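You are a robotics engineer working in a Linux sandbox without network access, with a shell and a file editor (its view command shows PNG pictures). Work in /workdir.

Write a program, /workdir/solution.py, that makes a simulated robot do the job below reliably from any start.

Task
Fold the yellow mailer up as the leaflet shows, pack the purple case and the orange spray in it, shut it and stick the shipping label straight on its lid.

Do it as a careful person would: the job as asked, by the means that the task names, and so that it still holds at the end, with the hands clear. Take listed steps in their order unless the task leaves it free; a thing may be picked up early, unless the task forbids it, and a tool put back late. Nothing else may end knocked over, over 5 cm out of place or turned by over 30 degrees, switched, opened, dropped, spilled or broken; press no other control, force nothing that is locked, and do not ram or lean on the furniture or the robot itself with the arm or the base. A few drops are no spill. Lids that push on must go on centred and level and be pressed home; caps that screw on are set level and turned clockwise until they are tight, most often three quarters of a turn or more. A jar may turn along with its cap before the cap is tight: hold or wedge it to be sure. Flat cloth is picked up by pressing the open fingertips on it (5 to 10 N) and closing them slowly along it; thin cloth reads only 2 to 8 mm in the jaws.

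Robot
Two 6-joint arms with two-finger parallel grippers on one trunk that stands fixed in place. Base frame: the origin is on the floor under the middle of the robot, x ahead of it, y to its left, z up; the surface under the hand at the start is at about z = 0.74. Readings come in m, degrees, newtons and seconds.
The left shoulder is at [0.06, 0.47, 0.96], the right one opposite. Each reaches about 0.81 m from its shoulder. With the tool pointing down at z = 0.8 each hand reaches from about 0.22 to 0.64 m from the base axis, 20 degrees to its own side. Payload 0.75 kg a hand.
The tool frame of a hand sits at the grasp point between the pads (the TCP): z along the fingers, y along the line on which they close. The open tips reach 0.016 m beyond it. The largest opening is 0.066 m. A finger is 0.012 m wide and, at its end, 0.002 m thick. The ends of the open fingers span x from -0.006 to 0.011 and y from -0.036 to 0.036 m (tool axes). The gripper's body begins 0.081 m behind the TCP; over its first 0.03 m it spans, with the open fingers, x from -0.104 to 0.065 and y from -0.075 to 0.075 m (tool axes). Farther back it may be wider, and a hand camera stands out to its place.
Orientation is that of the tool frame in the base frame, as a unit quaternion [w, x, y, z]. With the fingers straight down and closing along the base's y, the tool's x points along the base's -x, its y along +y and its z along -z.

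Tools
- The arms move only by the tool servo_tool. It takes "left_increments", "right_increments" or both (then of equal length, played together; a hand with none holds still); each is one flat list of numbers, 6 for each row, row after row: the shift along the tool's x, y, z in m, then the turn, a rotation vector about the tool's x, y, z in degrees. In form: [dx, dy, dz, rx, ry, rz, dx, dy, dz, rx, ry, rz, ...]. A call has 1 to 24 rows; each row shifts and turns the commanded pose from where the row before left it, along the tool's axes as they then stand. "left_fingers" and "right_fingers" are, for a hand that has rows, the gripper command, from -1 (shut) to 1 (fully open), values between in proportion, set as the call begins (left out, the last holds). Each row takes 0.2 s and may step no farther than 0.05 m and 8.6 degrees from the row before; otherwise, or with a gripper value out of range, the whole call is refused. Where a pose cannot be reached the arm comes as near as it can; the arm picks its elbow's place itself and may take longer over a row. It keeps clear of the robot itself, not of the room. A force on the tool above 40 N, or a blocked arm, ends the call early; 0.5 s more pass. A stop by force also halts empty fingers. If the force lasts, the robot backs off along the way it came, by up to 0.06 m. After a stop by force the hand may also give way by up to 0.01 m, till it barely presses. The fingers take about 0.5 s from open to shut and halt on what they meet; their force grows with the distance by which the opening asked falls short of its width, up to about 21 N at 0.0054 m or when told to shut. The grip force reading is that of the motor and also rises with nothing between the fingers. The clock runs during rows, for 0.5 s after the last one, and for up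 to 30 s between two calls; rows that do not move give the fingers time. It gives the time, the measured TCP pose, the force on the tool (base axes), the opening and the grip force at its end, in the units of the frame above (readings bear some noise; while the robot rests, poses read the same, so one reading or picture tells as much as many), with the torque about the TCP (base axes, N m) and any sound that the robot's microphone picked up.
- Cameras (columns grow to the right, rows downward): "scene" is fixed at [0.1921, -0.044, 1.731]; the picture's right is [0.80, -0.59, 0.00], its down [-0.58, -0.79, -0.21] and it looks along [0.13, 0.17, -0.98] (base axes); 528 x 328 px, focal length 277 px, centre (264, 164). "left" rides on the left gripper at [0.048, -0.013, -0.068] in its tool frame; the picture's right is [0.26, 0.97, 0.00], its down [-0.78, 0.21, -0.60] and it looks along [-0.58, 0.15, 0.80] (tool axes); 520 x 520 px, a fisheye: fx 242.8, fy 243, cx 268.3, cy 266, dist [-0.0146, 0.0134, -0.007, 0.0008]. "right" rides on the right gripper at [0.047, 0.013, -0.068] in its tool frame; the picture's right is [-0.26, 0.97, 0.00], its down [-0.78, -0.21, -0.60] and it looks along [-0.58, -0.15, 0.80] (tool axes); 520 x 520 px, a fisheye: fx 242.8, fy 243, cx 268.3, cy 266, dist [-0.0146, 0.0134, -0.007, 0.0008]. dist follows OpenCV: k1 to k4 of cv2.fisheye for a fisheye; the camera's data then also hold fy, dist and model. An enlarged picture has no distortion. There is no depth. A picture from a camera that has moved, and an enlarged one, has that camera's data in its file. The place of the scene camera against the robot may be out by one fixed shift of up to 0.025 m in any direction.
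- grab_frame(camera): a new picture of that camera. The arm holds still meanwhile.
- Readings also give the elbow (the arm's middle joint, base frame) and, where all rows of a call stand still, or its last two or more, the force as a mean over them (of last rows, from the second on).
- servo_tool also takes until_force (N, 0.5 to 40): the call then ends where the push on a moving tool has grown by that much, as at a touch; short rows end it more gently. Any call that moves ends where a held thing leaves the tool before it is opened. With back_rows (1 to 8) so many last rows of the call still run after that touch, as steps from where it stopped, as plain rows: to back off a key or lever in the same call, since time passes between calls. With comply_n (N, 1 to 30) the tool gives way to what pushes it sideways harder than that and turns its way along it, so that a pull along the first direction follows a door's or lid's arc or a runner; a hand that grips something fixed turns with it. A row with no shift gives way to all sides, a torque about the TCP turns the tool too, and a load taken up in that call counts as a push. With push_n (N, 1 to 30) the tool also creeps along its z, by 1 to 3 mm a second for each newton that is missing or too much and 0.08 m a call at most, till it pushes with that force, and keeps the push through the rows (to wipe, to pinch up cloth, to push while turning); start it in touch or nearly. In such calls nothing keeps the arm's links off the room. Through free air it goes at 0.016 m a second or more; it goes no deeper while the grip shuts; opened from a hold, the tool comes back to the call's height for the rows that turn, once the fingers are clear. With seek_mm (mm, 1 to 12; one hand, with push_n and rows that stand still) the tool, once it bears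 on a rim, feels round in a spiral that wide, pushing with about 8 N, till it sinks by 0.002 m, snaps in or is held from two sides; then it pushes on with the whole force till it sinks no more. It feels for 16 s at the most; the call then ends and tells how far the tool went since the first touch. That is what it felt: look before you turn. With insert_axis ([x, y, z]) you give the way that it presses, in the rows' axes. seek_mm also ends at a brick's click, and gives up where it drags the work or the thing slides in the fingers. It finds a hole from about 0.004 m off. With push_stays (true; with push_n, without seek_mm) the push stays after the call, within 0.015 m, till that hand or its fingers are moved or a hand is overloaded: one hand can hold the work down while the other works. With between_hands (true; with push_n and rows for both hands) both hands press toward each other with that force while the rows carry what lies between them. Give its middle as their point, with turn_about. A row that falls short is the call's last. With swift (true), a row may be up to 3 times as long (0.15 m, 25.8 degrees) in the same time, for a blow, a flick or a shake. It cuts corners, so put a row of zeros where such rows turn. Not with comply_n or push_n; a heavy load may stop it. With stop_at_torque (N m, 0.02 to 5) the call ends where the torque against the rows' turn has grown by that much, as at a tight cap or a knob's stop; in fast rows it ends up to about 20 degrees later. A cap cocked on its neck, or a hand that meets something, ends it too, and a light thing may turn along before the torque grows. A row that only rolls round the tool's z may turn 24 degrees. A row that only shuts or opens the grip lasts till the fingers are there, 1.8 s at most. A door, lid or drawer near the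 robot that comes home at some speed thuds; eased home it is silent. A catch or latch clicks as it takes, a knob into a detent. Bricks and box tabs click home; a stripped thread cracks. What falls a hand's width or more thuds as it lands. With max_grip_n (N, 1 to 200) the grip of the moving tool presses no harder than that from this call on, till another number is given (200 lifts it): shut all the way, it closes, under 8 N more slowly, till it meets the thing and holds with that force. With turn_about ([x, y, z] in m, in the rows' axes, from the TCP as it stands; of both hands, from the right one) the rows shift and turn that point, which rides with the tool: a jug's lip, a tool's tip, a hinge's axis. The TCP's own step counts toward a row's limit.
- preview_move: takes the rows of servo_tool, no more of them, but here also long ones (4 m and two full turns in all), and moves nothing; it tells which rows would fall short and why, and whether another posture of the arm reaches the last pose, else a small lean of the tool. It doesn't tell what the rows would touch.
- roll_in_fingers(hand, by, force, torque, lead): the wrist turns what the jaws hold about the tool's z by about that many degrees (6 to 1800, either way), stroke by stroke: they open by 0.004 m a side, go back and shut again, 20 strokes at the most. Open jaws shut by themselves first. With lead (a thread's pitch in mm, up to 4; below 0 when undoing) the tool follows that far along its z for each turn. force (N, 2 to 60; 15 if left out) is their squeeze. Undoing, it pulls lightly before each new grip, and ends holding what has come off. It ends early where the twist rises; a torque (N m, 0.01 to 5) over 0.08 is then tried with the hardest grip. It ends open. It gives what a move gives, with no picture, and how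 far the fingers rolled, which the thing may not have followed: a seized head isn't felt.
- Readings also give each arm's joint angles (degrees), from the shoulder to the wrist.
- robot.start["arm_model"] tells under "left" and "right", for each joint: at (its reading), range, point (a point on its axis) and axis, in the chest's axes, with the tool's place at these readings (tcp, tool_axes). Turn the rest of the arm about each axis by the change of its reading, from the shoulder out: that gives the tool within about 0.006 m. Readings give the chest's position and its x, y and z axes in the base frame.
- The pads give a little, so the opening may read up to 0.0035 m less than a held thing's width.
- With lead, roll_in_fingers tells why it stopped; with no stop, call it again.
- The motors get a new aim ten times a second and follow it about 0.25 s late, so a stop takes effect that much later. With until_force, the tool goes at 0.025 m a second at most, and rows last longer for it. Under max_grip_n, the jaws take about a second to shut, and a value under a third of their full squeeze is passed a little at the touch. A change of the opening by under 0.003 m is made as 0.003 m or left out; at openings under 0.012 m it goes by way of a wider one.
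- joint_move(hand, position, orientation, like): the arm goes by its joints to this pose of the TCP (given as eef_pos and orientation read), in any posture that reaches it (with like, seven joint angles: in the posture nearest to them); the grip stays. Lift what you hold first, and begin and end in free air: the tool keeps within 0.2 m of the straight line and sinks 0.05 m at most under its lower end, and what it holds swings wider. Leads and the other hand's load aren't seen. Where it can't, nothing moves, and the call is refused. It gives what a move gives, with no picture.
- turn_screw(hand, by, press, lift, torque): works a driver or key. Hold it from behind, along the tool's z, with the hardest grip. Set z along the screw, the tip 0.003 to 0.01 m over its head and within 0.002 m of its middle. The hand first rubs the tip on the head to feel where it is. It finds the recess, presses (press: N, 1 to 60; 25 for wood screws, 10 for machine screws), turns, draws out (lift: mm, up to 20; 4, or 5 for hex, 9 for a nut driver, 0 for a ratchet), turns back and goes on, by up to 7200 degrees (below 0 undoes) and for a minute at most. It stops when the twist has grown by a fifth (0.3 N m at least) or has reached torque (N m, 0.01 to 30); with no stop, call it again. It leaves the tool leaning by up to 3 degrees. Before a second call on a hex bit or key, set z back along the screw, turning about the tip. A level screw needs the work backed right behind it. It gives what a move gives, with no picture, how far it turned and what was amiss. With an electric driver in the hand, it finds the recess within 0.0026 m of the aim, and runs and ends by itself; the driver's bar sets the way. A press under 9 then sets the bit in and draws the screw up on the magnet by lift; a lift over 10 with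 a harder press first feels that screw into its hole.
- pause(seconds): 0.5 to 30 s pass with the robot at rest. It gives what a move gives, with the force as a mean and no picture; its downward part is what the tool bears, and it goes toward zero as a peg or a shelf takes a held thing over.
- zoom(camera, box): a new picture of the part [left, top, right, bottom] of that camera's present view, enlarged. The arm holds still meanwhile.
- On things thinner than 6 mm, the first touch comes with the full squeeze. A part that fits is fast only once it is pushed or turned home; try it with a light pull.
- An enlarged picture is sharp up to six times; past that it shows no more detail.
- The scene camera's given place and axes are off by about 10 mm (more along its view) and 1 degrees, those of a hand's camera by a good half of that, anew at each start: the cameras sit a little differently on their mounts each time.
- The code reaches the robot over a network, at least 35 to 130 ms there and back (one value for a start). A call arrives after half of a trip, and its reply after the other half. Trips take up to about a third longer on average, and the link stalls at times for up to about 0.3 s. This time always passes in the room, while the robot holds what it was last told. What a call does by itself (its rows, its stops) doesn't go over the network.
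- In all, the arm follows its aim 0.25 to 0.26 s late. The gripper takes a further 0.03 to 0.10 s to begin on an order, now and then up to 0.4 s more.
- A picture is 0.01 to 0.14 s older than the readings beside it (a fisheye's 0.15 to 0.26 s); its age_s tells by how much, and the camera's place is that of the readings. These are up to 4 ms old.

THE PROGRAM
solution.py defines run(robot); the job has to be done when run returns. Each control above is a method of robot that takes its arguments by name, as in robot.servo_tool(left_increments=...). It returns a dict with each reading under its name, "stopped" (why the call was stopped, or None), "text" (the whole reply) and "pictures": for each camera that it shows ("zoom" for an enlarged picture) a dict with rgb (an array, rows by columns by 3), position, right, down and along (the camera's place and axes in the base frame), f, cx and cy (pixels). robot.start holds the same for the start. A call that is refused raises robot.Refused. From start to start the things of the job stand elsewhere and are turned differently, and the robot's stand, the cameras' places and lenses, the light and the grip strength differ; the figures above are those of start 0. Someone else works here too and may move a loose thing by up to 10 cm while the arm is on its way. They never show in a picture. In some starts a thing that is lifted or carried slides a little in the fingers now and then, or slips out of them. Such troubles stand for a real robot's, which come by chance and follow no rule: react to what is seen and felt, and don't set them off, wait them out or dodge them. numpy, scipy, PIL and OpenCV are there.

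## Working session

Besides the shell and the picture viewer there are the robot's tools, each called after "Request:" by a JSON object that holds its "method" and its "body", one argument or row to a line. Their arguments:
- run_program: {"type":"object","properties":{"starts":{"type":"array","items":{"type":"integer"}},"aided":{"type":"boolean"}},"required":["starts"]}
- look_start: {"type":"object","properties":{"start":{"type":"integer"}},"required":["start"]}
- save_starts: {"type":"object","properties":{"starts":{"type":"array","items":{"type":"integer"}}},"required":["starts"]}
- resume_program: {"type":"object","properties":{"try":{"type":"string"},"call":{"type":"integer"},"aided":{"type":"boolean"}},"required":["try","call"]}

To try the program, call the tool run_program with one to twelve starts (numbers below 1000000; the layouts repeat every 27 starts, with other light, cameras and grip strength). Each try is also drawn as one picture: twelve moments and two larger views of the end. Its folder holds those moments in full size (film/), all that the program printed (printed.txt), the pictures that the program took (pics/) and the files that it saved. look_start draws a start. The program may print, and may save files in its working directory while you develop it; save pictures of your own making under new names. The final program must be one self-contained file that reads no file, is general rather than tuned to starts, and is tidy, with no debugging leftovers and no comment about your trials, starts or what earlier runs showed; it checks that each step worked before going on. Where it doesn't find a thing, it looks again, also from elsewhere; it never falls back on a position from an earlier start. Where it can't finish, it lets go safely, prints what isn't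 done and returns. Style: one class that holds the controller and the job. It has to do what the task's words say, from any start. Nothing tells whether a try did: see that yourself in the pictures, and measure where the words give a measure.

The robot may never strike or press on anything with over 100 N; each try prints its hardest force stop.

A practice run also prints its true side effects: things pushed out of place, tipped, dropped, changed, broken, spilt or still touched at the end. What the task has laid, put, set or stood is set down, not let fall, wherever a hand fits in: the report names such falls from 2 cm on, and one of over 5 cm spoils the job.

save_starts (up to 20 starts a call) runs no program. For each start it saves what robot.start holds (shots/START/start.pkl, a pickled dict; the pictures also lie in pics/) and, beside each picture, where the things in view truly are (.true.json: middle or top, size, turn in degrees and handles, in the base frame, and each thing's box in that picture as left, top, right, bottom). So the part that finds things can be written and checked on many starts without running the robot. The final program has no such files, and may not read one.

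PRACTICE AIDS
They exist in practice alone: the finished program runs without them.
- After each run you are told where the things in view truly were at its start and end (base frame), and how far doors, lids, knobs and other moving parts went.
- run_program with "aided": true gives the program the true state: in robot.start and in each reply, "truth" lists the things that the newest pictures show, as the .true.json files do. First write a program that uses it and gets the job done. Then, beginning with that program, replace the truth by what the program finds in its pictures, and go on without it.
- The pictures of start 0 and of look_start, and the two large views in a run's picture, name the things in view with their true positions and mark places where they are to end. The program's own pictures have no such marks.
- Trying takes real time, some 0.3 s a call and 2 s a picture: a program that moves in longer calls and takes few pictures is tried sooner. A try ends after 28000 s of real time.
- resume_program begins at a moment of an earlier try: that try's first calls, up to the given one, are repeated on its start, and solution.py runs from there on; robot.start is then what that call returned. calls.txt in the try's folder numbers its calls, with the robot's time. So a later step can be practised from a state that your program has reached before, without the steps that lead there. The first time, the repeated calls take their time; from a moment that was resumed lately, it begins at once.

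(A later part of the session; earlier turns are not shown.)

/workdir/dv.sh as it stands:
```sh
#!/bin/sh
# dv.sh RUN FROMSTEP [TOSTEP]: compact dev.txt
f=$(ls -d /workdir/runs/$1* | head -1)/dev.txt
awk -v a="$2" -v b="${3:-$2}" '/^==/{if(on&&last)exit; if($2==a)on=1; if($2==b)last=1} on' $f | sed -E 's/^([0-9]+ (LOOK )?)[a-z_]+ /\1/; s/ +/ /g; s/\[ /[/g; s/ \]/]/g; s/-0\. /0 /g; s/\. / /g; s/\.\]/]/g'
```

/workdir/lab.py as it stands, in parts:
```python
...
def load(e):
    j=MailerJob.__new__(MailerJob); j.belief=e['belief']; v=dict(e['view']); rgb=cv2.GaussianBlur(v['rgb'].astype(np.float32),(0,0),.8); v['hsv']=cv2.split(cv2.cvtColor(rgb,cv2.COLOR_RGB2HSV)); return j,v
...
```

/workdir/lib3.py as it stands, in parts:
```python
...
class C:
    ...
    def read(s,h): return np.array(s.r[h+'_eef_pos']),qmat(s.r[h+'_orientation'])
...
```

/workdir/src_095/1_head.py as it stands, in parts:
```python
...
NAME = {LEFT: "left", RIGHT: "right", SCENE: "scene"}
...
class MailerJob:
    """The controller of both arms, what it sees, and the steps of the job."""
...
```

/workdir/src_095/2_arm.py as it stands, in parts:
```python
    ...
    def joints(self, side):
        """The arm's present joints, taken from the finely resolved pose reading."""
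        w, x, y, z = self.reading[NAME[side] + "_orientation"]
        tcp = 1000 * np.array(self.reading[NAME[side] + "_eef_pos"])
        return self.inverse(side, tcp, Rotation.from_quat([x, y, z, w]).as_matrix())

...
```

```bash
cd /workdir && for r in 082_start21 082_start51 097_start35; do echo "## $r"; sh dv.sh $r crease_walls | cut -c1-150 | grep -E "^(68|72|76|78|79|80|87|88|89|90|91|92|93|94|99|104|105|106) "; done; echo; sh dv.sh 097_start48 crease_walls square_up | cut -c1-150 | grep -E "^(109|111|112|113|122|126|131|132|135|137|138|139) "
```

```text
## 082_start21
68 l[159 113 2] e[0 -2 3] F[-15 4 9] op0.0 r[158 -114 6] e[1 2 4] F[-12 -12 6] op0.0 M[2.3 9.1 -3.9]
72 LOOK 0.88 0.6s [292.6 186.6 -4] err [0.2 0.5 -0.1]
76 r[13 -52 2] e[1 1 8] F[-8 -18 11] op0.0 M[0.8 0.5 0.1]
78 l[299 76 33] e[0 1 0]f F[-13 3 6] op66.1 M[0.8 1.5 0.1]
79 l[303 50 19] e[4 6 0] F[-10 7 5] op66.1 M[2.8 1.5 -1.9]
80 l[246 44 116] e[3 3 -1] F[6 -1 3] op66.1 M[3.8 2.5 -2.9] B=18 lid=12
87 l[258 54 89] e[-1 0 2] F[-15 -1 6] op1.8 M[-0.6 0.4 1.1] tilt13 tuck=5 Ro=6 Rfe=2 lid=4 Rt=3 Ri=2 Rbe=1
88 r[-102 -55 20] e[-1 -1 -1]f F[-3 -8 5] op0.0 M[-0.6 0.4 1.1] tilt13
89 r[-100 -52 5] e[1 2 12] F[-8 -26 16] op0.0 M[2.4 3.4 0.1] tilt9 Rfe=8 F=4 tuck=2 Ro=8
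90 l[256 53 97] e[0 1 -1] F[18 0 -9] op21.7 M[4.4 2.4 -0.9] tilt7 Rfe=0 F=7 Ro=1 Rt=1
91 l[254 50 107] e[1 1 -1] F[17 1 -9] op43.7 M[4.4 2.4 -0.9] tilt7
92 l[250 48 117] e[1 1 -1] F[16 1 -9] op65.8 M[4.4 2.4 -0.9] tilt7
93 l[-36 53 324] e[0 1 -1] F[11 -3 -3] op65.8 M[-32.6 9.4 0.1] tilt66 F=66 lid=8 B=17
99 r[-38 -50 2] e[3 3 9] F[-7 -17 11] op0.0 M[-4.6 5.4 0.1] tilt2 lid=7
104 l[-34 53 204] e[3 1 1] F[10 -1 -6] op65.8 M[-5 2.6 2.4] B=100 lid=10
105 l[205 52 149] e[-1 1 0] F[-16 1 5] op65.8 M[-5 2.6 2.4] lid=1 B=43
106 l[151 171 222] e[1 1 0] F[16 2 -6] op65.8 r[-40 -58 75] e[1 1 5] F[-1 -2 -6] op0.0 M[-5 1.6 2.4]
## 082_start51
68 l[159 112 2] e[0 -2 4] F[-13 3 7] op0.0 r[157 -112 5] e[-1 3 4] F[-12 -9 6] op0.0 M[-3.7 12.2 -5.1]
72 LOOK 0.88 0.5s [284.5 139.9 -4.9] err [-0.3 0 0.2]
76 r[15 -54 1] e[3 0 8] F[-5 -10 12] op0.0 M[0.3 0 -0.2]
78 l[307 74 33] e[0 0 1]f F[-11 4 6] op65.5 M[0.3 0 -0.2]
79 l[310 50 20] e[4 6 0] F[-10 8 6] op65.7 M[1.3 1 -1.2]
80 l[244 44 116] e[1 2 -1] F[5 -2 3] op65.9 M[3.3 2 -2.2] B=18 lid=12
87 l[258 53 89] e[-1 -2 2] F[-17 0 8] op2.1 M[-1.2 -3.1 1.8] tilt12 Rfe=2 lid=4 Rt=3 Ri=2
88 r[-103 -54 21] e[-1 -1 1]f F[2 5 4] op0.0 M[-1.2 -3.1 1.8] tilt12
89 r[-101 -53 3] e[0 1 10] F[-2 -12 14] op0.0 M[2.8 -3.1 -0.2] tilt8 F=7 tuck=1 Ro=3 Rt=1
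90 l[254 53 95] e[-1 1 -3] F[14 0 -10] op21.8 M[2.8 -3.1 -0.2] tilt7 Ro=1
91 l[253 51 106] e[0 1 -2] F[17 -1 -9] op44.1 M[2.8 -3.1 -0.2] tilt7
92 l[250 48 115] e[1 1 -3] F[17 -1 -9] op65.9 M[2.8 -2.1 -0.2] tilt7
93 l[-33 53 325] e[3 1 0] F[12 1 -4] op65.9 M[-32.2 1.9 -0.2] tilt66 F=66 lid=8 B=17
99 r[-39 -53 1] e[2 0 8] F[-8 -20 12] op0.0 M[-2.2 -2.1 -0.2] tilt1 lid=7
104 l[-37 51 203] e[0 -1 1] F[9 0 -8] op65.9 M[-1.6 1.7 0.8] B=102 lid=10
105 l[204 51 149] e[-2 0 0] F[-16 1 6] op65.9 M[-1.6 1.7 0.8] lid=1 B=43
106 l[149 169 221] e[0 -1 -1] F[15 1 -6] op65.9 r[-40 -60 69] e[1 -2 -1] F[2 5 -5] op0.0 M[-1.6 1.7 0.8]
## 097_start35
68 l[160 113 2] e[1 -1 3] F[-14 3 7] op0.0 r[156 -112 6] e[-1 3 5] F[-16 -16 7] op0.0 M[0.4 7.2 -3.1]
72 LOOK 0.91 0.5s [343.3 184.5 -2.8] err [0.3 0 0.3]
76 r[-102 -53 3] e[-1 1 9] F[-5 -20 13] op0.0 M[0.7 1 -0.3]
78 l[302 75 33] e[0 0 0]f F[-13 3 6] op66.0 M[0.7 2 -0.3]
79 l[304 47 19] e[2 3 0] F[-13 5 5] op66.0 M[2.7 0 -2.3]
80 l[245 44 142] e[2 2 -2] F[14 -2 -8] op66.0 M[2.7 -1 -3.3] tilt12 F=12 lid=7
87 r[-40 -53 3] e[2 0 9] F[-8 -22 12] op0.0 M[-3.3 0 -2.3] tilt2 lid=9 B=12
90 LOOK 0.78 5.2s [341 184.4 -4.8] err [0.9 -0.2 0.3] F=37/39 B=18/12 lid=5/9
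92 l[-35 51 203] e[2 -1 0] F[9 -2 -8] op66.0 M[-0.9 2.2 0.7] B=101
93 l[206 51 150] e[0 -1 1] F[-14 1 5] op66.0 M[-0.9 2.2 0.7] lid=1 B=44
94 l[151 168 222] e[1 -2 0] F[14 1 -6] op66.0 r[-42 -58 70] e[-1 0 0] F[0 -1 -7] op0.0 M[-1.9 1.2 0.7]

109 r[13 -52 2] e[2 1 8] F[-9 -18 12] op0.0 M[0.8 0.5 0]
111 l[300 75 33] e[0 0 0]f F[-13 4 6] op66.0 M[0.8 1.5 0]
112 l[303 51 19] e[4 7 0] F[-9 7 6] op66.0 M[2.8 2.5 -2]
113 l[244 45 117] e[1 3 0] F[4 -1 4] op66.0 M[4.8 2.5 -3] B=18 lid=12
122 r[-101 -52 4] e[0 2 10] F[-4 -15 15] op0.0 M[4.7 1.5 -1] tilt8 Rfe=5 F=6 tuck=1 Ro=5
126 l[-34 52 325] e[1 0 0] F[12 -1 -2] op66.0 M[-30.3 8.5 -1] tilt66 F=66 lid=8 Rt=1 B=17
131 r[-40 -55 19] e[1 -1 -2]f F[1 1 5] op0.0 M[-2.3 2.5 0] tilt9
132 r[-38 -49 5] e[3 4 12] F[9 24 -1] op0.0 M[-1.3 3.5 -1] tilt6 lid=4
135 LOOK 0.61 5.3s [344.5 202.2 -7.7] err [0.8 -0.1 0.3] F=29/34 B=26 lid=-2/4 Rt=9/1 Ri=-6/1
137 l[-33 52 204] e[4 0 2] F[10 -1 -6] op66.0 M[-9.8 7.1 3.7] tilt26 Ro=2 lid=10 Rbe=-1 B=74
138 l[206 52 150] e[0 0 1] F[-17 2 5] op65.7 M[0.2 5.1 2.7] lid=2 B=35
139 l[150 170 224] e[1 0 2] F[17 3 -6] op65.7 r[-42 -58 73] e[0 1 3] F[1 -1 -6] op0.0 M[-11.8 19.1 17.7] tilt27 Ro=0 B=27
```

```bash
cd /workdir && sed -n 198,262p solution.py; cat pv.py | head -30; cat ed.py
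```

```text
        self.trail_doubt = {side: np.array([np.diag(s ** 2) for s in TRAIL_SPREAD]) for side in HANDS}

    # ------------------------------------------------------------------ kinematics

    @staticmethod
    def links(side, q):
        """Shoulder, elbow and wrist, the six joint axes and the tool's axes at these joints."""
        shoulder = np.array([60, side * 470, 960.0])
        upper = rz(q[0]) @ ry(q[1])
        fore = upper @ ry(q[2] - 90)
        rolled = fore @ rx(q[3])
        axes = rolled @ ry(q[4]) @ rx(q[5]) @ LEVEL
        elbow = shoulder + upper @ [60, 0, 300]
        hinges = np.array([[0, 0, 1], upper[:, 1], upper[:, 1], fore[:, 0], rolled[:, 1], axes[:, 2]])
        return shoulder, elbow, elbow + 300 * fore[:, 0], hinges, axes

    def forward(self, side, q):
        """TCP and tool axes as the robot reckons them."""
        _, _, wrist, _, axes = self.links(side, q)
        return wrist + WRIST * axes[:, 2], axes

    @staticmethod
    def inverse(side, tcp, axes):
        """Joints for a TCP as the robot reckons it, the wrist always bent the same way."""
        x, y, z = tcp - WRIST * axes[:, 2] - [60, side * 470, 960]
        upper, crook = np.hypot(60, 300), bearing(60, 300)
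        span = min(np.linalg.norm([x, y, z]), upper + 299.99)
        lift = np.degrees(np.arccos((upper ** 2 + span ** 2 - 300 ** 2) / (2 * upper * span)))
        bend = np.degrees(np.arccos((span ** 2 - upper ** 2 - 300 ** 2) / (2 * upper * 300)))
        waist, shoulder, elbow = bearing(y, x), bearing(np.hypot(x, y), z) - lift - crook, bend + crook
        m = (rz(waist) @ ry(shoulder + elbow - 90)).T @ axes @ LEVEL.T
        return np.array([waist, shoulder, elbow, bearing(m[1, 0], -m[2, 0]),
                         bearing(np.hypot(m[1, 0], m[2, 0]), m[0, 0]), bearing(m[0, 1], m[0, 2])])

    def joints(self, side):
        """The arm's present joints, taken from the finely resolved pose reading."""
        w, x, y, z = self.reading[NAME[side] + "_orientation"]
        tcp = 1000 * np.array(self.reading[NAME[side] + "_eef_pos"])
        return self.inverse(side, tcp, Rotation.from_quat([x, y, z, w]).as_matrix())

    def true_pose(self, side, q, errors=None):
        """Where the fingertips truly are at these joint readings."""
        errors = self.belief[RIG[side]] if errors is None else errors
        shoulder, _, wrist, _, axes = self.links(side, q + errors[:6])
        base = turn(errors[15:])
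        return shoulder + errors[12:15] + base @ (wrist + (WRIST + TIP) * axes[:, 2] - shoulder), base @ axes

    def joints_for(self, side, tip, axes, roll=0.0):
        """Joint readings for a true pose, the last one counted on from near `roll`.

        Where the arm would have to stretch, stoop or fold too far, the hand leans about its fingertips.
        """
        errors = self.belief[RIG[side]]
        shoulder, base = np.array([60, side * 470, 960]), turn(errors[15:])
        tip, axes = shoulder + base.T @ (tip - errors[12:15] - shoulder), base.T @ axes
        for _ in range(40):
            q = self.inverse(side, tip - TIP * axes[:, 2], axes) - errors[:6]
            if q[1] < HIGHEST[1] and LOWEST[2] < q[2] < HIGHEST[2]:
                break
            lean = np.cross(shoulder + [0, 0, 150] - tip, axes[:, 2])
            axes = turn((.5 if q[2] < HIGHEST[2] else -.5) * lean / np.linalg.norm(lean)) @ axes
        q[5] = roll + wrap(q[5] - roll)
        if (q < LOWEST)[:5].any() or (q > HIGHEST)[:5].any():
            raise RuntimeError(f"the {NAME[side]} arm cannot take that posture")
        return q
"montage of the pictures in the last run's log: pv.py [run] [cols] [scale] [indices]"
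import sys,pickle,glob,numpy as np
from PIL import Image,ImageDraw
run=sorted(glob.glob('runs/*'))[-1] if len(sys.argv)<2 or sys.argv[1]=='-' else glob.glob(f'runs/{sys.argv[1]}_*')[0]
L=[l for l in pickle.load(open(run+'/log.pkl','rb')) if 'pic' in l]
cols=int(sys.argv[2]) if len(sys.argv)>2 else 3; sc=float(sys.argv[3]) if len(sys.argv)>3 else 1
if len(sys.argv)>4: L=eval('[l for i,l in enumerate(L) for n,cam in [(l["n"],l["cam"])] if '+sys.argv[4]+']')
ims=[Image.fromarray(l['pic']['rgb']) for l in L]
w=int(528*sc); rows=[ims[i:i+cols] for i in range(0,len(ims),cols)]; hs=[int(max(i.height for i in r)*sc) for r in rows]
W=Image.new('RGB',(w*cols,sum(hs))); D=ImageDraw.Draw(W)
for k,(i,l) in enumerate(zip(ims,L)):
    o=((k%cols)*w,sum(hs[:k//cols])); W.paste(i.resize((int(i.width*sc),int(i.height*sc)),Image.LANCZOS),o); D.text((o[0]+3,o[1]+3),str(l['n']),fill=(255,0,0),font_size=16)
W.save('tmp/a.png'); print(run,W.size)
import glob
def sub(a,b,f=None):
    fs=[f] if f else [g for g in glob.glob('/workdir/src/[0-9]_*.py') if a in open(g).read()]
    assert len(fs)==1,(a,fs); s=open(fs[0]).read(); assert s.count(a)==1,(a,s.count(a)); open(fs[0],'w').write(s.replace(a,b))
def method(name,new):
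    "replace a whole method (with decorator) by new text"
    import re
    for g in glob.glob('/workdir/src/[0-9]_*.py'):
        s=open(g).read(); m=re.search(r'^(    @\w+\n)?    def '+name+r'\(.*?(?=^    (def |@|# ---)|^def |\Z)',s,re.S|re.M)
        if m: open(g,'w').write(s[:m.start()]+(new.strip('\n')+'\n\n' if new else '')+s[m.end():]); return
    assert 0,name
```

```bash
cd /workdir && cat > tmp/hj.py <<'E'
import pickle,numpy as np,sys
np.set_printoptions(precision=1,suppress=True,linewidth=200)
exec(open('/workdir/src_095/'+sorted(__import__('os').listdir('/workdir/src_095'))[0]).read()) if 0 else None
import importlib.util,glob
exec(''.join(open(f).read() for f in sorted(glob.glob('/workdir/src/[0-9]_*.py'))))
def show(run,ns,h=-1):
    L=pickle.load(open(glob.glob(f'/workdir/runs/{run}')[0]+'/log.pkl','rb'))
    J=MailerJob.__new__(MailerJob)
    for i,l in enumerate(L):
        if l['n'] in ns:
            J.reading=l['r']; q=J.joints(h); c=L[i+1]['command'][h]
            print(run,l['n'],'goal',l['goal'][h],'q-goal',q-l['goal'][h],'cmd-q',c-q,'F',np.array(l['r'][NAME[h]+'_ft_force']))
if __name__=='__main__':
    show('097_start14142',(74,75,76,108,109,121,122,131,132)); show('097_start48',(75,76,108,109,131,132)); show('097_start40',(75,76,98,99));show('097_start35',(75,76,86,87))
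E
python3 tmp/hj.py
```

```text
097_start14142 74 goal [ 65.9  53.6  41.3   7.6  70.1 -87.3] q-goal [ 0.2  0.3 -0.5 -0.   0.3  0.4] cmd-q [ 0.  -0.7 -0.3  0.4 -0.2 -0.7] F [ -9.2 -22.8  -2. ]
097_start14142 75 goal [ 64.9  66.4  33.4   8.1  65.4 -89.1] q-goal [-0.2 -0.2  0.5  0.2 -0.4 -0.4] cmd-q [-0.1 -0.3 -0.2  0.1  0.   0.1] F [1.7 3.8 3.6]
097_start14142 76 goal [ 64.9  67.3  37.1   8.5  59.9 -89.9] q-goal [-0.2 -1.3  1.2  0.1 -0.5  0. ] cmd-q [ 0.  -1.9 -1.3  0.2  0.4 -0.3] F [ 8.7 18.  -3.3]
097_start14142 108 goal [ 65.4  63.7  38.9   7.4  62.2 -86.2] q-goal [-0.  -0.   0.4 -0.1 -0.   0.1] cmd-q [-0.2 -0.3 -0.6  0.4  0.  -0.4] F [ -6.3 -11.1   3.2]
097_start14142 109 goal [ 65.4  66.2  39.2   7.7  59.5 -86.7] q-goal [-0.  -0.7  0.   0.   0.3  0.2] cmd-q [-0.1  0.4 -0.4  0.3 -0.3 -0.5] F [ -4.5 -12.6   9.5]
097_start14142 121 goal [ 72.1  63.4  39.7   5.5  60.9 -78.9] q-goal [ 0.2 -0.5  0.7 -0.3 -0.4  0.1] cmd-q [-0.1  0.1 -0.9  0.6  0.4 -0.4] F [1.  3.6 4.3]
097_start14142 122 goal [ 72.   65.9  40.    5.7  58.1 -79.3] q-goal [ 0.  -0.9 -0.2  0.2  0.8  0. ] cmd-q [-0.   0.7 -0.3  0.1 -0.7 -0.3] F [ -7.1 -21.8  13.6]
097_start14142 131 goal [ 69.2  66.6  33.5  -2.3  62.1 -79.2] q-goal [-0.  -0.2  0.6 -0.2 -0.5 -0. ] cmd-q [-0.1  0.1 -1.1  0.1  0.6 -0. ] F [1.6 3.1 3.1]
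097_start14142 132 goal [ 69.2  67.5  37.1  -2.3  56.6 -79.1] q-goal [-0.1 -1.1  0.9 -0.2 -0.5  0.1] cmd-q [-0.1 -1.8 -1.6  0.1  0.7  0. ] F [ 9.5 23.3 -1.9]
097_start48 75 goal [ 65.4  65.6  35.3   8.1  64.4 -88.1] q-goal [-0.  -0.3  0.6  0.1 -0.2 -0.1] cmd-q [-0.1 -0.3 -0.4  0.1 -0.3 -0.1] F [-4.  -6.5  3.8]
097_start48 76 goal [ 65.4  67.3  37.2   8.3  60.3 -88.8] q-goal [-0.  -0.2 -1.1  0.2  0.6  0.1] cmd-q [-0.1 -2.9  1.   0.  -0.9 -0.3] F [10.5 22.7 -1.3]
097_start48 108 goal [ 66.   63.3  39.8   7.2  61.6 -84.4] q-goal [-0.1  0.  -0.  -0.  -0.2  0.1] cmd-q [-0.1 -0.4 -0.2  0.3 -0.  -0.3] F [1.1 4.4 5.1]
097_start48 109 goal [ 66.   65.8  40.1   7.4  58.8 -84.9] q-goal [-0.1 -1.1  0.7 -0.1 -0.3  0.4] cmd-q [-0.1  0.7 -0.9  0.3  0.2 -0.6] F [ -8.9 -17.6  12. ]
097_start48 131 goal [ 69.6  67.1  32.5  -2.5  62.1 -77.7] q-goal [-0.1  0.5 -0.7 -0.   0.7  0.1] cmd-q [-0.  -0.7  0.4 -0.2 -0.7 -0.1] F [0.7 1.4 4.6]
097_start48 132 goal [ 69.5  67.3  37.8  -2.6  55.2 -77.5] q-goal [-0.1 -0.3 -1.3 -0.1  0.8  0.1] cmd-q [ 0.  -3.2  1.4 -0.1 -1.1  0.2] F [ 8.8 23.9 -1.3]
097_start40 75 goal [  60.2   42.6   80.3   14.8   43.7 -102.9] q-goal [ 0.1  0.1 -0.2  0.1  0.   0. ] cmd-q [-0.2 -0.5  0.3  0.2 -0.3 -0.3] F [1.  3.9 4.4]
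097_start40 76 goal [  60.2   45.6   80.4   15.7   40.7 -104.1] q-goal [-0.1 -0.8 -0.1  0.2  0.5 -0.2] cmd-q [-0.   0.3  0.2  0.1 -0.8 -0.1] F [-2.6 -4.1 12.4]
097_start40 98 goal [ 63.9  42.8  80.    3.5  38.9 -92.1] q-goal [-0.2 -0.2  0.5  0.2 -0.2 -0.1] cmd-q [-0.  -0.2 -0.4  0.1  0.2 -0.1] F [0.4 0.7 4.2]
097_start40 99 goal [ 63.9  45.9  80.1   3.8  35.8 -92.4] q-goal [-0.3 -1.   0.4  0.1  0.3 -0. ] cmd-q [ 0.1  0.7 -0.7  0.1 -0.3 -0.2] F [ -6.5 -14.8  15. ]
097_start35 75 goal [ 71.7  58.5  49.3   6.7  57.2 -87.3] q-goal [ 0.1 -0.2  0.5  0.1 -0.5  0.2] cmd-q [-0.  -0.1 -0.6  0.3  0.3 -0.5] F [1.4 3.1 4.5]
097_start35 76 goal [ 71.7  61.1  49.4   7.   54.4 -87.8] q-goal [ 0.1 -0.9 -0.  -0.   0.8  0.2] cmd-q [-0.   0.7 -0.4  0.4 -0.8 -0.5] F [ -5.3 -20.2  13. ]
097_start35 86 goal [ 68.8  61.5  43.4  -1.3  57.6 -86.7] q-goal [-0.  -0.1  0.7  0.1 -0.3 -0. ] cmd-q [-0.2 -0.2 -1.  -0.1  0.3 -0.3] F [ -5.9 -16.4   3. ]
097_start35 87 goal [ 68.8  64.   43.5  -1.3  54.8 -86.8] q-goal [-0.1 -0.8 -0.3 -0.1  1.  -0. ] cmd-q [-0.1  0.5 -0.4  0.1 -0.9 -0.3] F [ -8.3 -22.2  12.5]
```

```bash
cd /workdir && python3 dry2.py > tmp/dry_before.txt; cat tmp/dry_before.txt; python3 - <<'E'
import pickle
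st=pickle.load(open('/workdir/shots/21/start.pkl','rb'))
m=st['arm_model']['right']
print([j['range'] for j in (m['joints'] if 'joints' in m else m)])
E
sed -n 900,1122p solution.py
```

```text
crease_walls r.mount/platform=0@20[22 13 23+] r.lean=-1@8[8] r.q5=5@4[24 23 13+] l.wrist/basket=6@21[23 13 21+]
raise_front r.body/feeder=-4@16[0 1 2+] l.cam/r mount=2@6[23 24 21+]
fold_left_ears l.mount/Lw=3@6[3 5 6+] l.mount/lid=3@6[23 3 5+] l.f/F=0@6[22 10 25+] l.f/Lw=4@15[3 5 6+] l.body/Lw=7@13[24 21 23+]
crease_left_side r.lean=-3@6[21 8] r.jump=-21@11[21 8]
close_left_side l.clamp=-73@4[21 8 24+] r.cam/feeder=1@35[0 1 2+] l.cam/case=8@4[10 1 7+]
fold_right_ears r.cam/feeder=8@3[22 0 1+] r.lean=-6@2[21 8]
close_right_side r.clamp=-77@3[0 1 2+] l.rail/r rail=-2@21[23 10 25+] r.lean=-3@24[21]
fold_tuck r.cam/feeder=8@4[21]
fold_left_wing r.cam/feeder=8@3[21]
shut_lid r.rail/feeder=2@4[10 25 3+]
stick_label r.f/feeder=5@8[23 24 10+] l.f/r f=5@16[8 21 23+] r.rail/feeder=7@9[21] r.body/feeder=7@17[21] r.rail/label=2@18[21]
    def raise_front(self):
        """Fold the front wall far past upright with a finger pad, and hold it there till it has set."""
        at, high = self.at, upright(77, 15)

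        def pad(angle, gap=0):
            if angle < 110:
                under = np.interp(angle, [20, 75], [28, 12])
                x, z = -63 - 63.2 * cos(angle) - gap + under * sin(20), 1.5 + 63.2 * sin(angle) - under * cos(20)
            else:
                x, z = -59 - 53 * cos(angle) - 2.5 * sin(angle), 1.5 + 53 * sin(angle) - 2.5 * cos(angle)
            return at((x, -30, z), upright(77, 20), 33)

        self.travel(LEFT, at((-110, 40, 130), high, 33), opening=66, roll=-160)
        self.hold_flap(27, -122, 40)
        for limit in (168, 176, 184):
            first = self.fold("front")
            self.move(LEFT, at((-128, -35, 75), high, 33), pad(first - 8, 3), step=10, free=True)
            self.move(LEFT, *map(pad, np.linspace(first - 6, 150, 21)), step=10)
            self.bear_on(pad, 150, limit)
            self.move(LEFT, *map(pad, (150, 140, 125, 110, 95, 85, 78)), at((-95, -35, 110), high, 33))
            self.look({"front": 96, "back": self.fold("back"), (LEFT, "front ear"): -33, (RIGHT, "front ear"): -33})
            if self.fold("front") > 92:
                break
        self.back_off(RIGHT, 0, 40)
        if self.fold("front") < 86:
            raise RuntimeError("the front wall does not stay up")

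    def raise_back(self):
        """Fold the back wall over by the lid, then by the wall itself, stopping short of the front wall."""
        at = self.at

        def push(angle, gap=0, y=None):
            radius, heading, dip, offset, across = blend(
                angle, [40, 65, 85, 110, 125, 140], [192, 188, 170, 130, 100, 54], [-88, -108, -122, -122, -118, -108],
                [14, 4, 8, 28, 44, 66], [15, 8, 5, 4.5, 4.5, 4.5], [56, 52, 46, 35, 25, 15])
            roll = np.interp(angle, [65, 105], [-50, -90])
            return behind(angle, radius, offset + gap, y or across, aim(heading, dip, roll))

        def release(angle):
            heading, dip, y, radius = blend(
                angle, [90, 120, 145], [-128, -120, -108], [22, 40, 66], [56, 35, 15], [80, 70, 54])
            return behind(angle, radius, 4.5, y, aim(heading, dip, -90))

        def behind(angle, radius, offset, y, axes):
            return at([59, y, 1.5] + ry(-angle) @ [radius, 0, -offset], axes)

        self.travel(LEFT, at((0, 150, 190), upright(-90)), opening=0)
        self.hold_flap(-27, -133, 50)
        for limit in (154, 160, 164):
            first = self.fold("back") - 3
            self.travel(LEFT, push(first, -70, 150))
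            self.move(LEFT, push(first, -40, 102), push(first, 6, 100), push(first, 6), step=12, free=True)
            self.move(LEFT, *map(push, np.linspace(first, 144, 23)))
            self.bear_on(push, 144, limit)
            self.move(LEFT, *map(release, np.linspace(150, 95, 7)), release(76),
                      at((115, 110, 120), aim(-120, 25, -70)), at((105, 170, 170), aim(-100, 20, -40)))
            self.look({"front": self.fold("front"), "back": 86, "lid": 0,
                       (LEFT, "back ear"): -10, (RIGHT, "back ear"): -10})
            if self.fold("back") > 81:
                return
        raise RuntimeError("the back wall does not stay up")

    def right_ear(self, wall, angle, above=0):
        """Right fingers from the side on a wall's ear, that wall standing at an angle."""
        sign = 1 if wall == "back" else -1
        spot = self.on((RIGHT, wall + " ear"), sign * (94 + above), -113, {wall: angle, (RIGHT, wall + " ear"): 0})
        return self.at(spot, ry(sign * (90 - angle)) @ aim(88, 42))

    def hold_wall(self, wall, angle=93):
        """Pinch a wall's right ear and bring the wall upright by it."""
        first = self.fold(wall)
        self.move(RIGHT, self.at((0, -160, 115), aim(85, 45)), self.right_ear(wall, first, 45), opening=60)
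        self.move(RIGHT, self.right_ear(wall, first), step=12, free=True)
        self.grip(RIGHT, 0)
        if not self.holds_card(RIGHT):
            raise RuntimeError(f"the {wall} wall's ear is not in the fingers")
        self.move(RIGHT, *[self.right_ear(wall, a, -2) for a in np.linspace(first, angle, 4)])
        self.belief[[FOLD[wall], FOLD[RIGHT, wall + " ear"]]] = angle, 0

    def leave_wall(self):
        self.grip(RIGHT, 30)
        self.back_off(RIGHT, 20, 40)
        self.move(RIGHT, self.at((0, -160, 115), aim(85, 45)), free=True)

    def lean_lid(self):
        """Bend the lid back by its tuck flap, out of the way of all that follows."""
        def pinch(lid, y=50):
            folds = {"back": 93, "lid": lid, "tuck": 0}
            return self.at(self.on("tuck", 264, y, folds), ry(-93 - lid) @ aim(-90, 0, -90))

        self.back_off(RIGHT, 0, 50)
        for limit in (-58, -68, -78):
            self.hold_wall("back")
            first = self.fold("lid")
            self.travel(LEFT, pinch(first, 150), opening=60)
            self.move(LEFT, pinch(first), free=True)
            self.grip(LEFT, 0)
            self.move(LEFT, *map(pinch, np.linspace(first, limit, 9)))
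            self.wait(4)
            self.move(LEFT, *map(pinch, np.linspace(limit, -28, 5)))
            self.grip(LEFT, 44)
            self.move(LEFT, pinch(-28, 150))
            self.travel(LEFT, self.at((40, 200, 130), aim(-95, 45)))
            self.leave_wall()
            self.look({"back": 84, "lid": -27, "tuck": 0, (RIGHT, "back ear"): -8})
            if self.fold("lid") < -20:
                return
        raise RuntimeError("the lid does not lean back")

    # ------------------------------------------------------------------ ears

    def turn_ear(self, wall):
        """Pinch a left ear from above and turn it far round its crease; its wall is still loose."""
        ear = LEFT, wall + " ear"
        sign, dips, roll = (1, (54, 75), 0) if wall == "back" else (-1, (80, 90), 180)

        def pinch(angle, short=0):
            folds = {wall: np.interp(angle - first, [0, 50], [self.fold(wall), 93]), ear: angle}
            axes = ry(sign * (90 - folds[wall])) @ aim(sign * angle - 90, np.interp(angle, [10, 48], dips), roll)
            tip, axes = self.at(self.on(ear, sign * 92, 121, folds), axes)
            return tip - short * axes[:, 2], axes

        for _ in range(3):
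            first = self.fold(ear)
            self.travel(LEFT, pinch(first, 90), opening=32)
            self.move(LEFT, pinch(first), step=15, free=True)
            self.grip(LEFT, 0)
            if self.holds_card(LEFT):
                self.move(LEFT, *map(pinch, np.linspace(first, 140, 24)))
                self.wait(12)
                self.move(LEFT, *map(pinch, np.linspace(132, 87, 7)))
            folded = self.holds_card(LEFT)
            self.grip(LEFT, 24)
            self.back_off(LEFT, 85)
            self.move(LEFT, (self.at((-20, 190, 150), LEVEL)[0], self.aimed(LEFT)[1]))
            self.travel(LEFT, self.at((-12, 190, 130), aim(-90, 55)), opening=30)
            self.look({wall: self.fold(wall), ear: 85 if folded else first})
            if folded:
                return
        raise RuntimeError(f"the left {wall} ear was not folded")

    def fold_left_ears(self):
        """Fold both left ears in while the right hand holds the blank."""
        self.hold_flap(-10, -130, 50)
        for wall in ("front", "back"):
            if self.fold((LEFT, wall + " ear")) < 60:
                self.turn_ear(wall)

    def sweep_ear(self, sign):
        """Sweep a right ear (-1 front, 1 back) round its crease with a fingertip; its wall is locked."""
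        def tip(inward, outward, swing, dip=53, height=16):
            roll = 45 if sign < 0 else np.interp(outward, [-14, 31], [50, 0])
            return self.at((sign * (59 - inward), -85 - outward, height), aim(90 - sign * swing, dip, roll))

        swing = -15 if sign > 0 else 5
        self.move(RIGHT, tip(-34, 60, swing, 55, 70), tip(-32, 38, swing, 55), opening=0, step=18, free=True)
        self.move(RIGHT, tip(-18, 40, swing, 55), tip(12, 42, -8, 55), tip(28, 31, -5), tip(34, 8, 8),
                  tip(33, -14, 18), tip(29, -30, 24), step=8)
        self.wait(8)
        self.move(RIGHT, tip(34, 0, 15), tip(34, 25, 5), tip(40, 65, 0, 52, 55), step=12)
        self.move(RIGHT, self.at((0, -170, 100), aim(90, 52, 10)), free=True)

    def take_left_wall(self):
        """Make sure that the left hand has the locked left wall in its fingers; gives its pose."""
        if not self.holds_wall(LEFT):
            self.travel(LEFT, self.straddle(LEFT, 85, 130, 90), opening=30, roll=150)
            self.move(LEFT, self.straddle(LEFT, 85, 75, 90), self.straddle(LEFT, 85, 14, 90), step=12, free=True)
            self.grip(LEFT, 0)
        if not self.holds_wall(LEFT):
            raise RuntimeError("the left wall is not in the fingers")
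        return self.aimed(LEFT)

    def fold_right_ears(self):
        """Fold both right ears in while the left hand presses the locked left wall down."""
        ears = {1: (RIGHT, "back ear"), -1: (RIGHT, "front ear")}
        tip, axes = self.take_left_wall()
        self.move(LEFT, (tip - [0, 0, 11], axes), step=6)
        self.look({"front": 90, "back": 90, **{ear: self.fold(ear) for ear in ears.values()}})
        for sign, ear in ears.items():
            if self.fold(ear) < 60:
                self.sweep_ear(sign)
        self.move(LEFT, (tip, axes), step=4)
        self.look(dict.fromkeys(ears.values(), 85))
        if min(map(self.fold, ears.values())) < 60:
            raise RuntimeError("a right ear is not folded in")

    # ------------------------------------------------------------------ side walls

    def crease_left_side(self):
        """Hold the left flap down and roll the tray over it, so that the flap springs up afterwards."""
        at, holder, front = self.at, aim(-90, 55), min(92, self.fold("front"))
        crease = np.array([0, 88, 1.5])
        handle = RIGHT, "front ear"

        def ear(roll, back=0, bent=0):
            spot = self.on(handle, -92, -115, {handle: bent}) - crease
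            axes = rx(-roll) @ ry(front - 90) @ aim(90, 28 - roll / 2)
            return at(crease + rx(-roll) @ spot - back * axes[:, 2], axes)

        for roll in (53, 56, 58):
            self.move(LEFT, at((-12, 141, 70), holder), at((-12, 141, 20), holder), opening=30, free=True)
            self.move(LEFT, at((-12, 141, -2), holder), step=5)
            self.move(RIGHT, at((-10, -150, 50), aim(83, 47)), at((-40, -180, 95), aim(85, 40)), free=True)
            self.look()
            bent = min(0, self.fold(handle))
            self.move(RIGHT, ear(0, 55, bent), ear(0, 3, bent), ear(0), opening=66, step=18, free=True)
            self.grip(RIGHT, 0)
            if self.holds_card(RIGHT):
                self.move(RIGHT, *map(ear, np.linspace(5, roll, 10)))
                self.wait(6)
                self.move(RIGHT, *map(ear, np.linspace(47, 30, 4)))
            self.move(LEFT, at((-12, 175, 50), holder), at((-12, 250, 100), holder))
            if self.holds_card(RIGHT):
                self.move(RIGHT, *map(ear, np.linspace(25, 0, 6)))
            self.grip(RIGHT, 30)
            self.move(RIGHT, ear(0, 45), at((-30, -150, 110), aim(85, 45)), free=True)
            self.look({"front": front, "back": self.fold("back"), (LEFT, "outer"): 23, handle: -9})
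            if self.fold((LEFT, "outer")) > 16:
                return
        raise RuntimeError("the left flap lies too low to get under it")

    @staticmethod
    def side_axes(side, dip):Traceback (most recent call last):
  File "<stdin>", line 4, in <module>
TypeError: string indices must be integers, not 'str'
```

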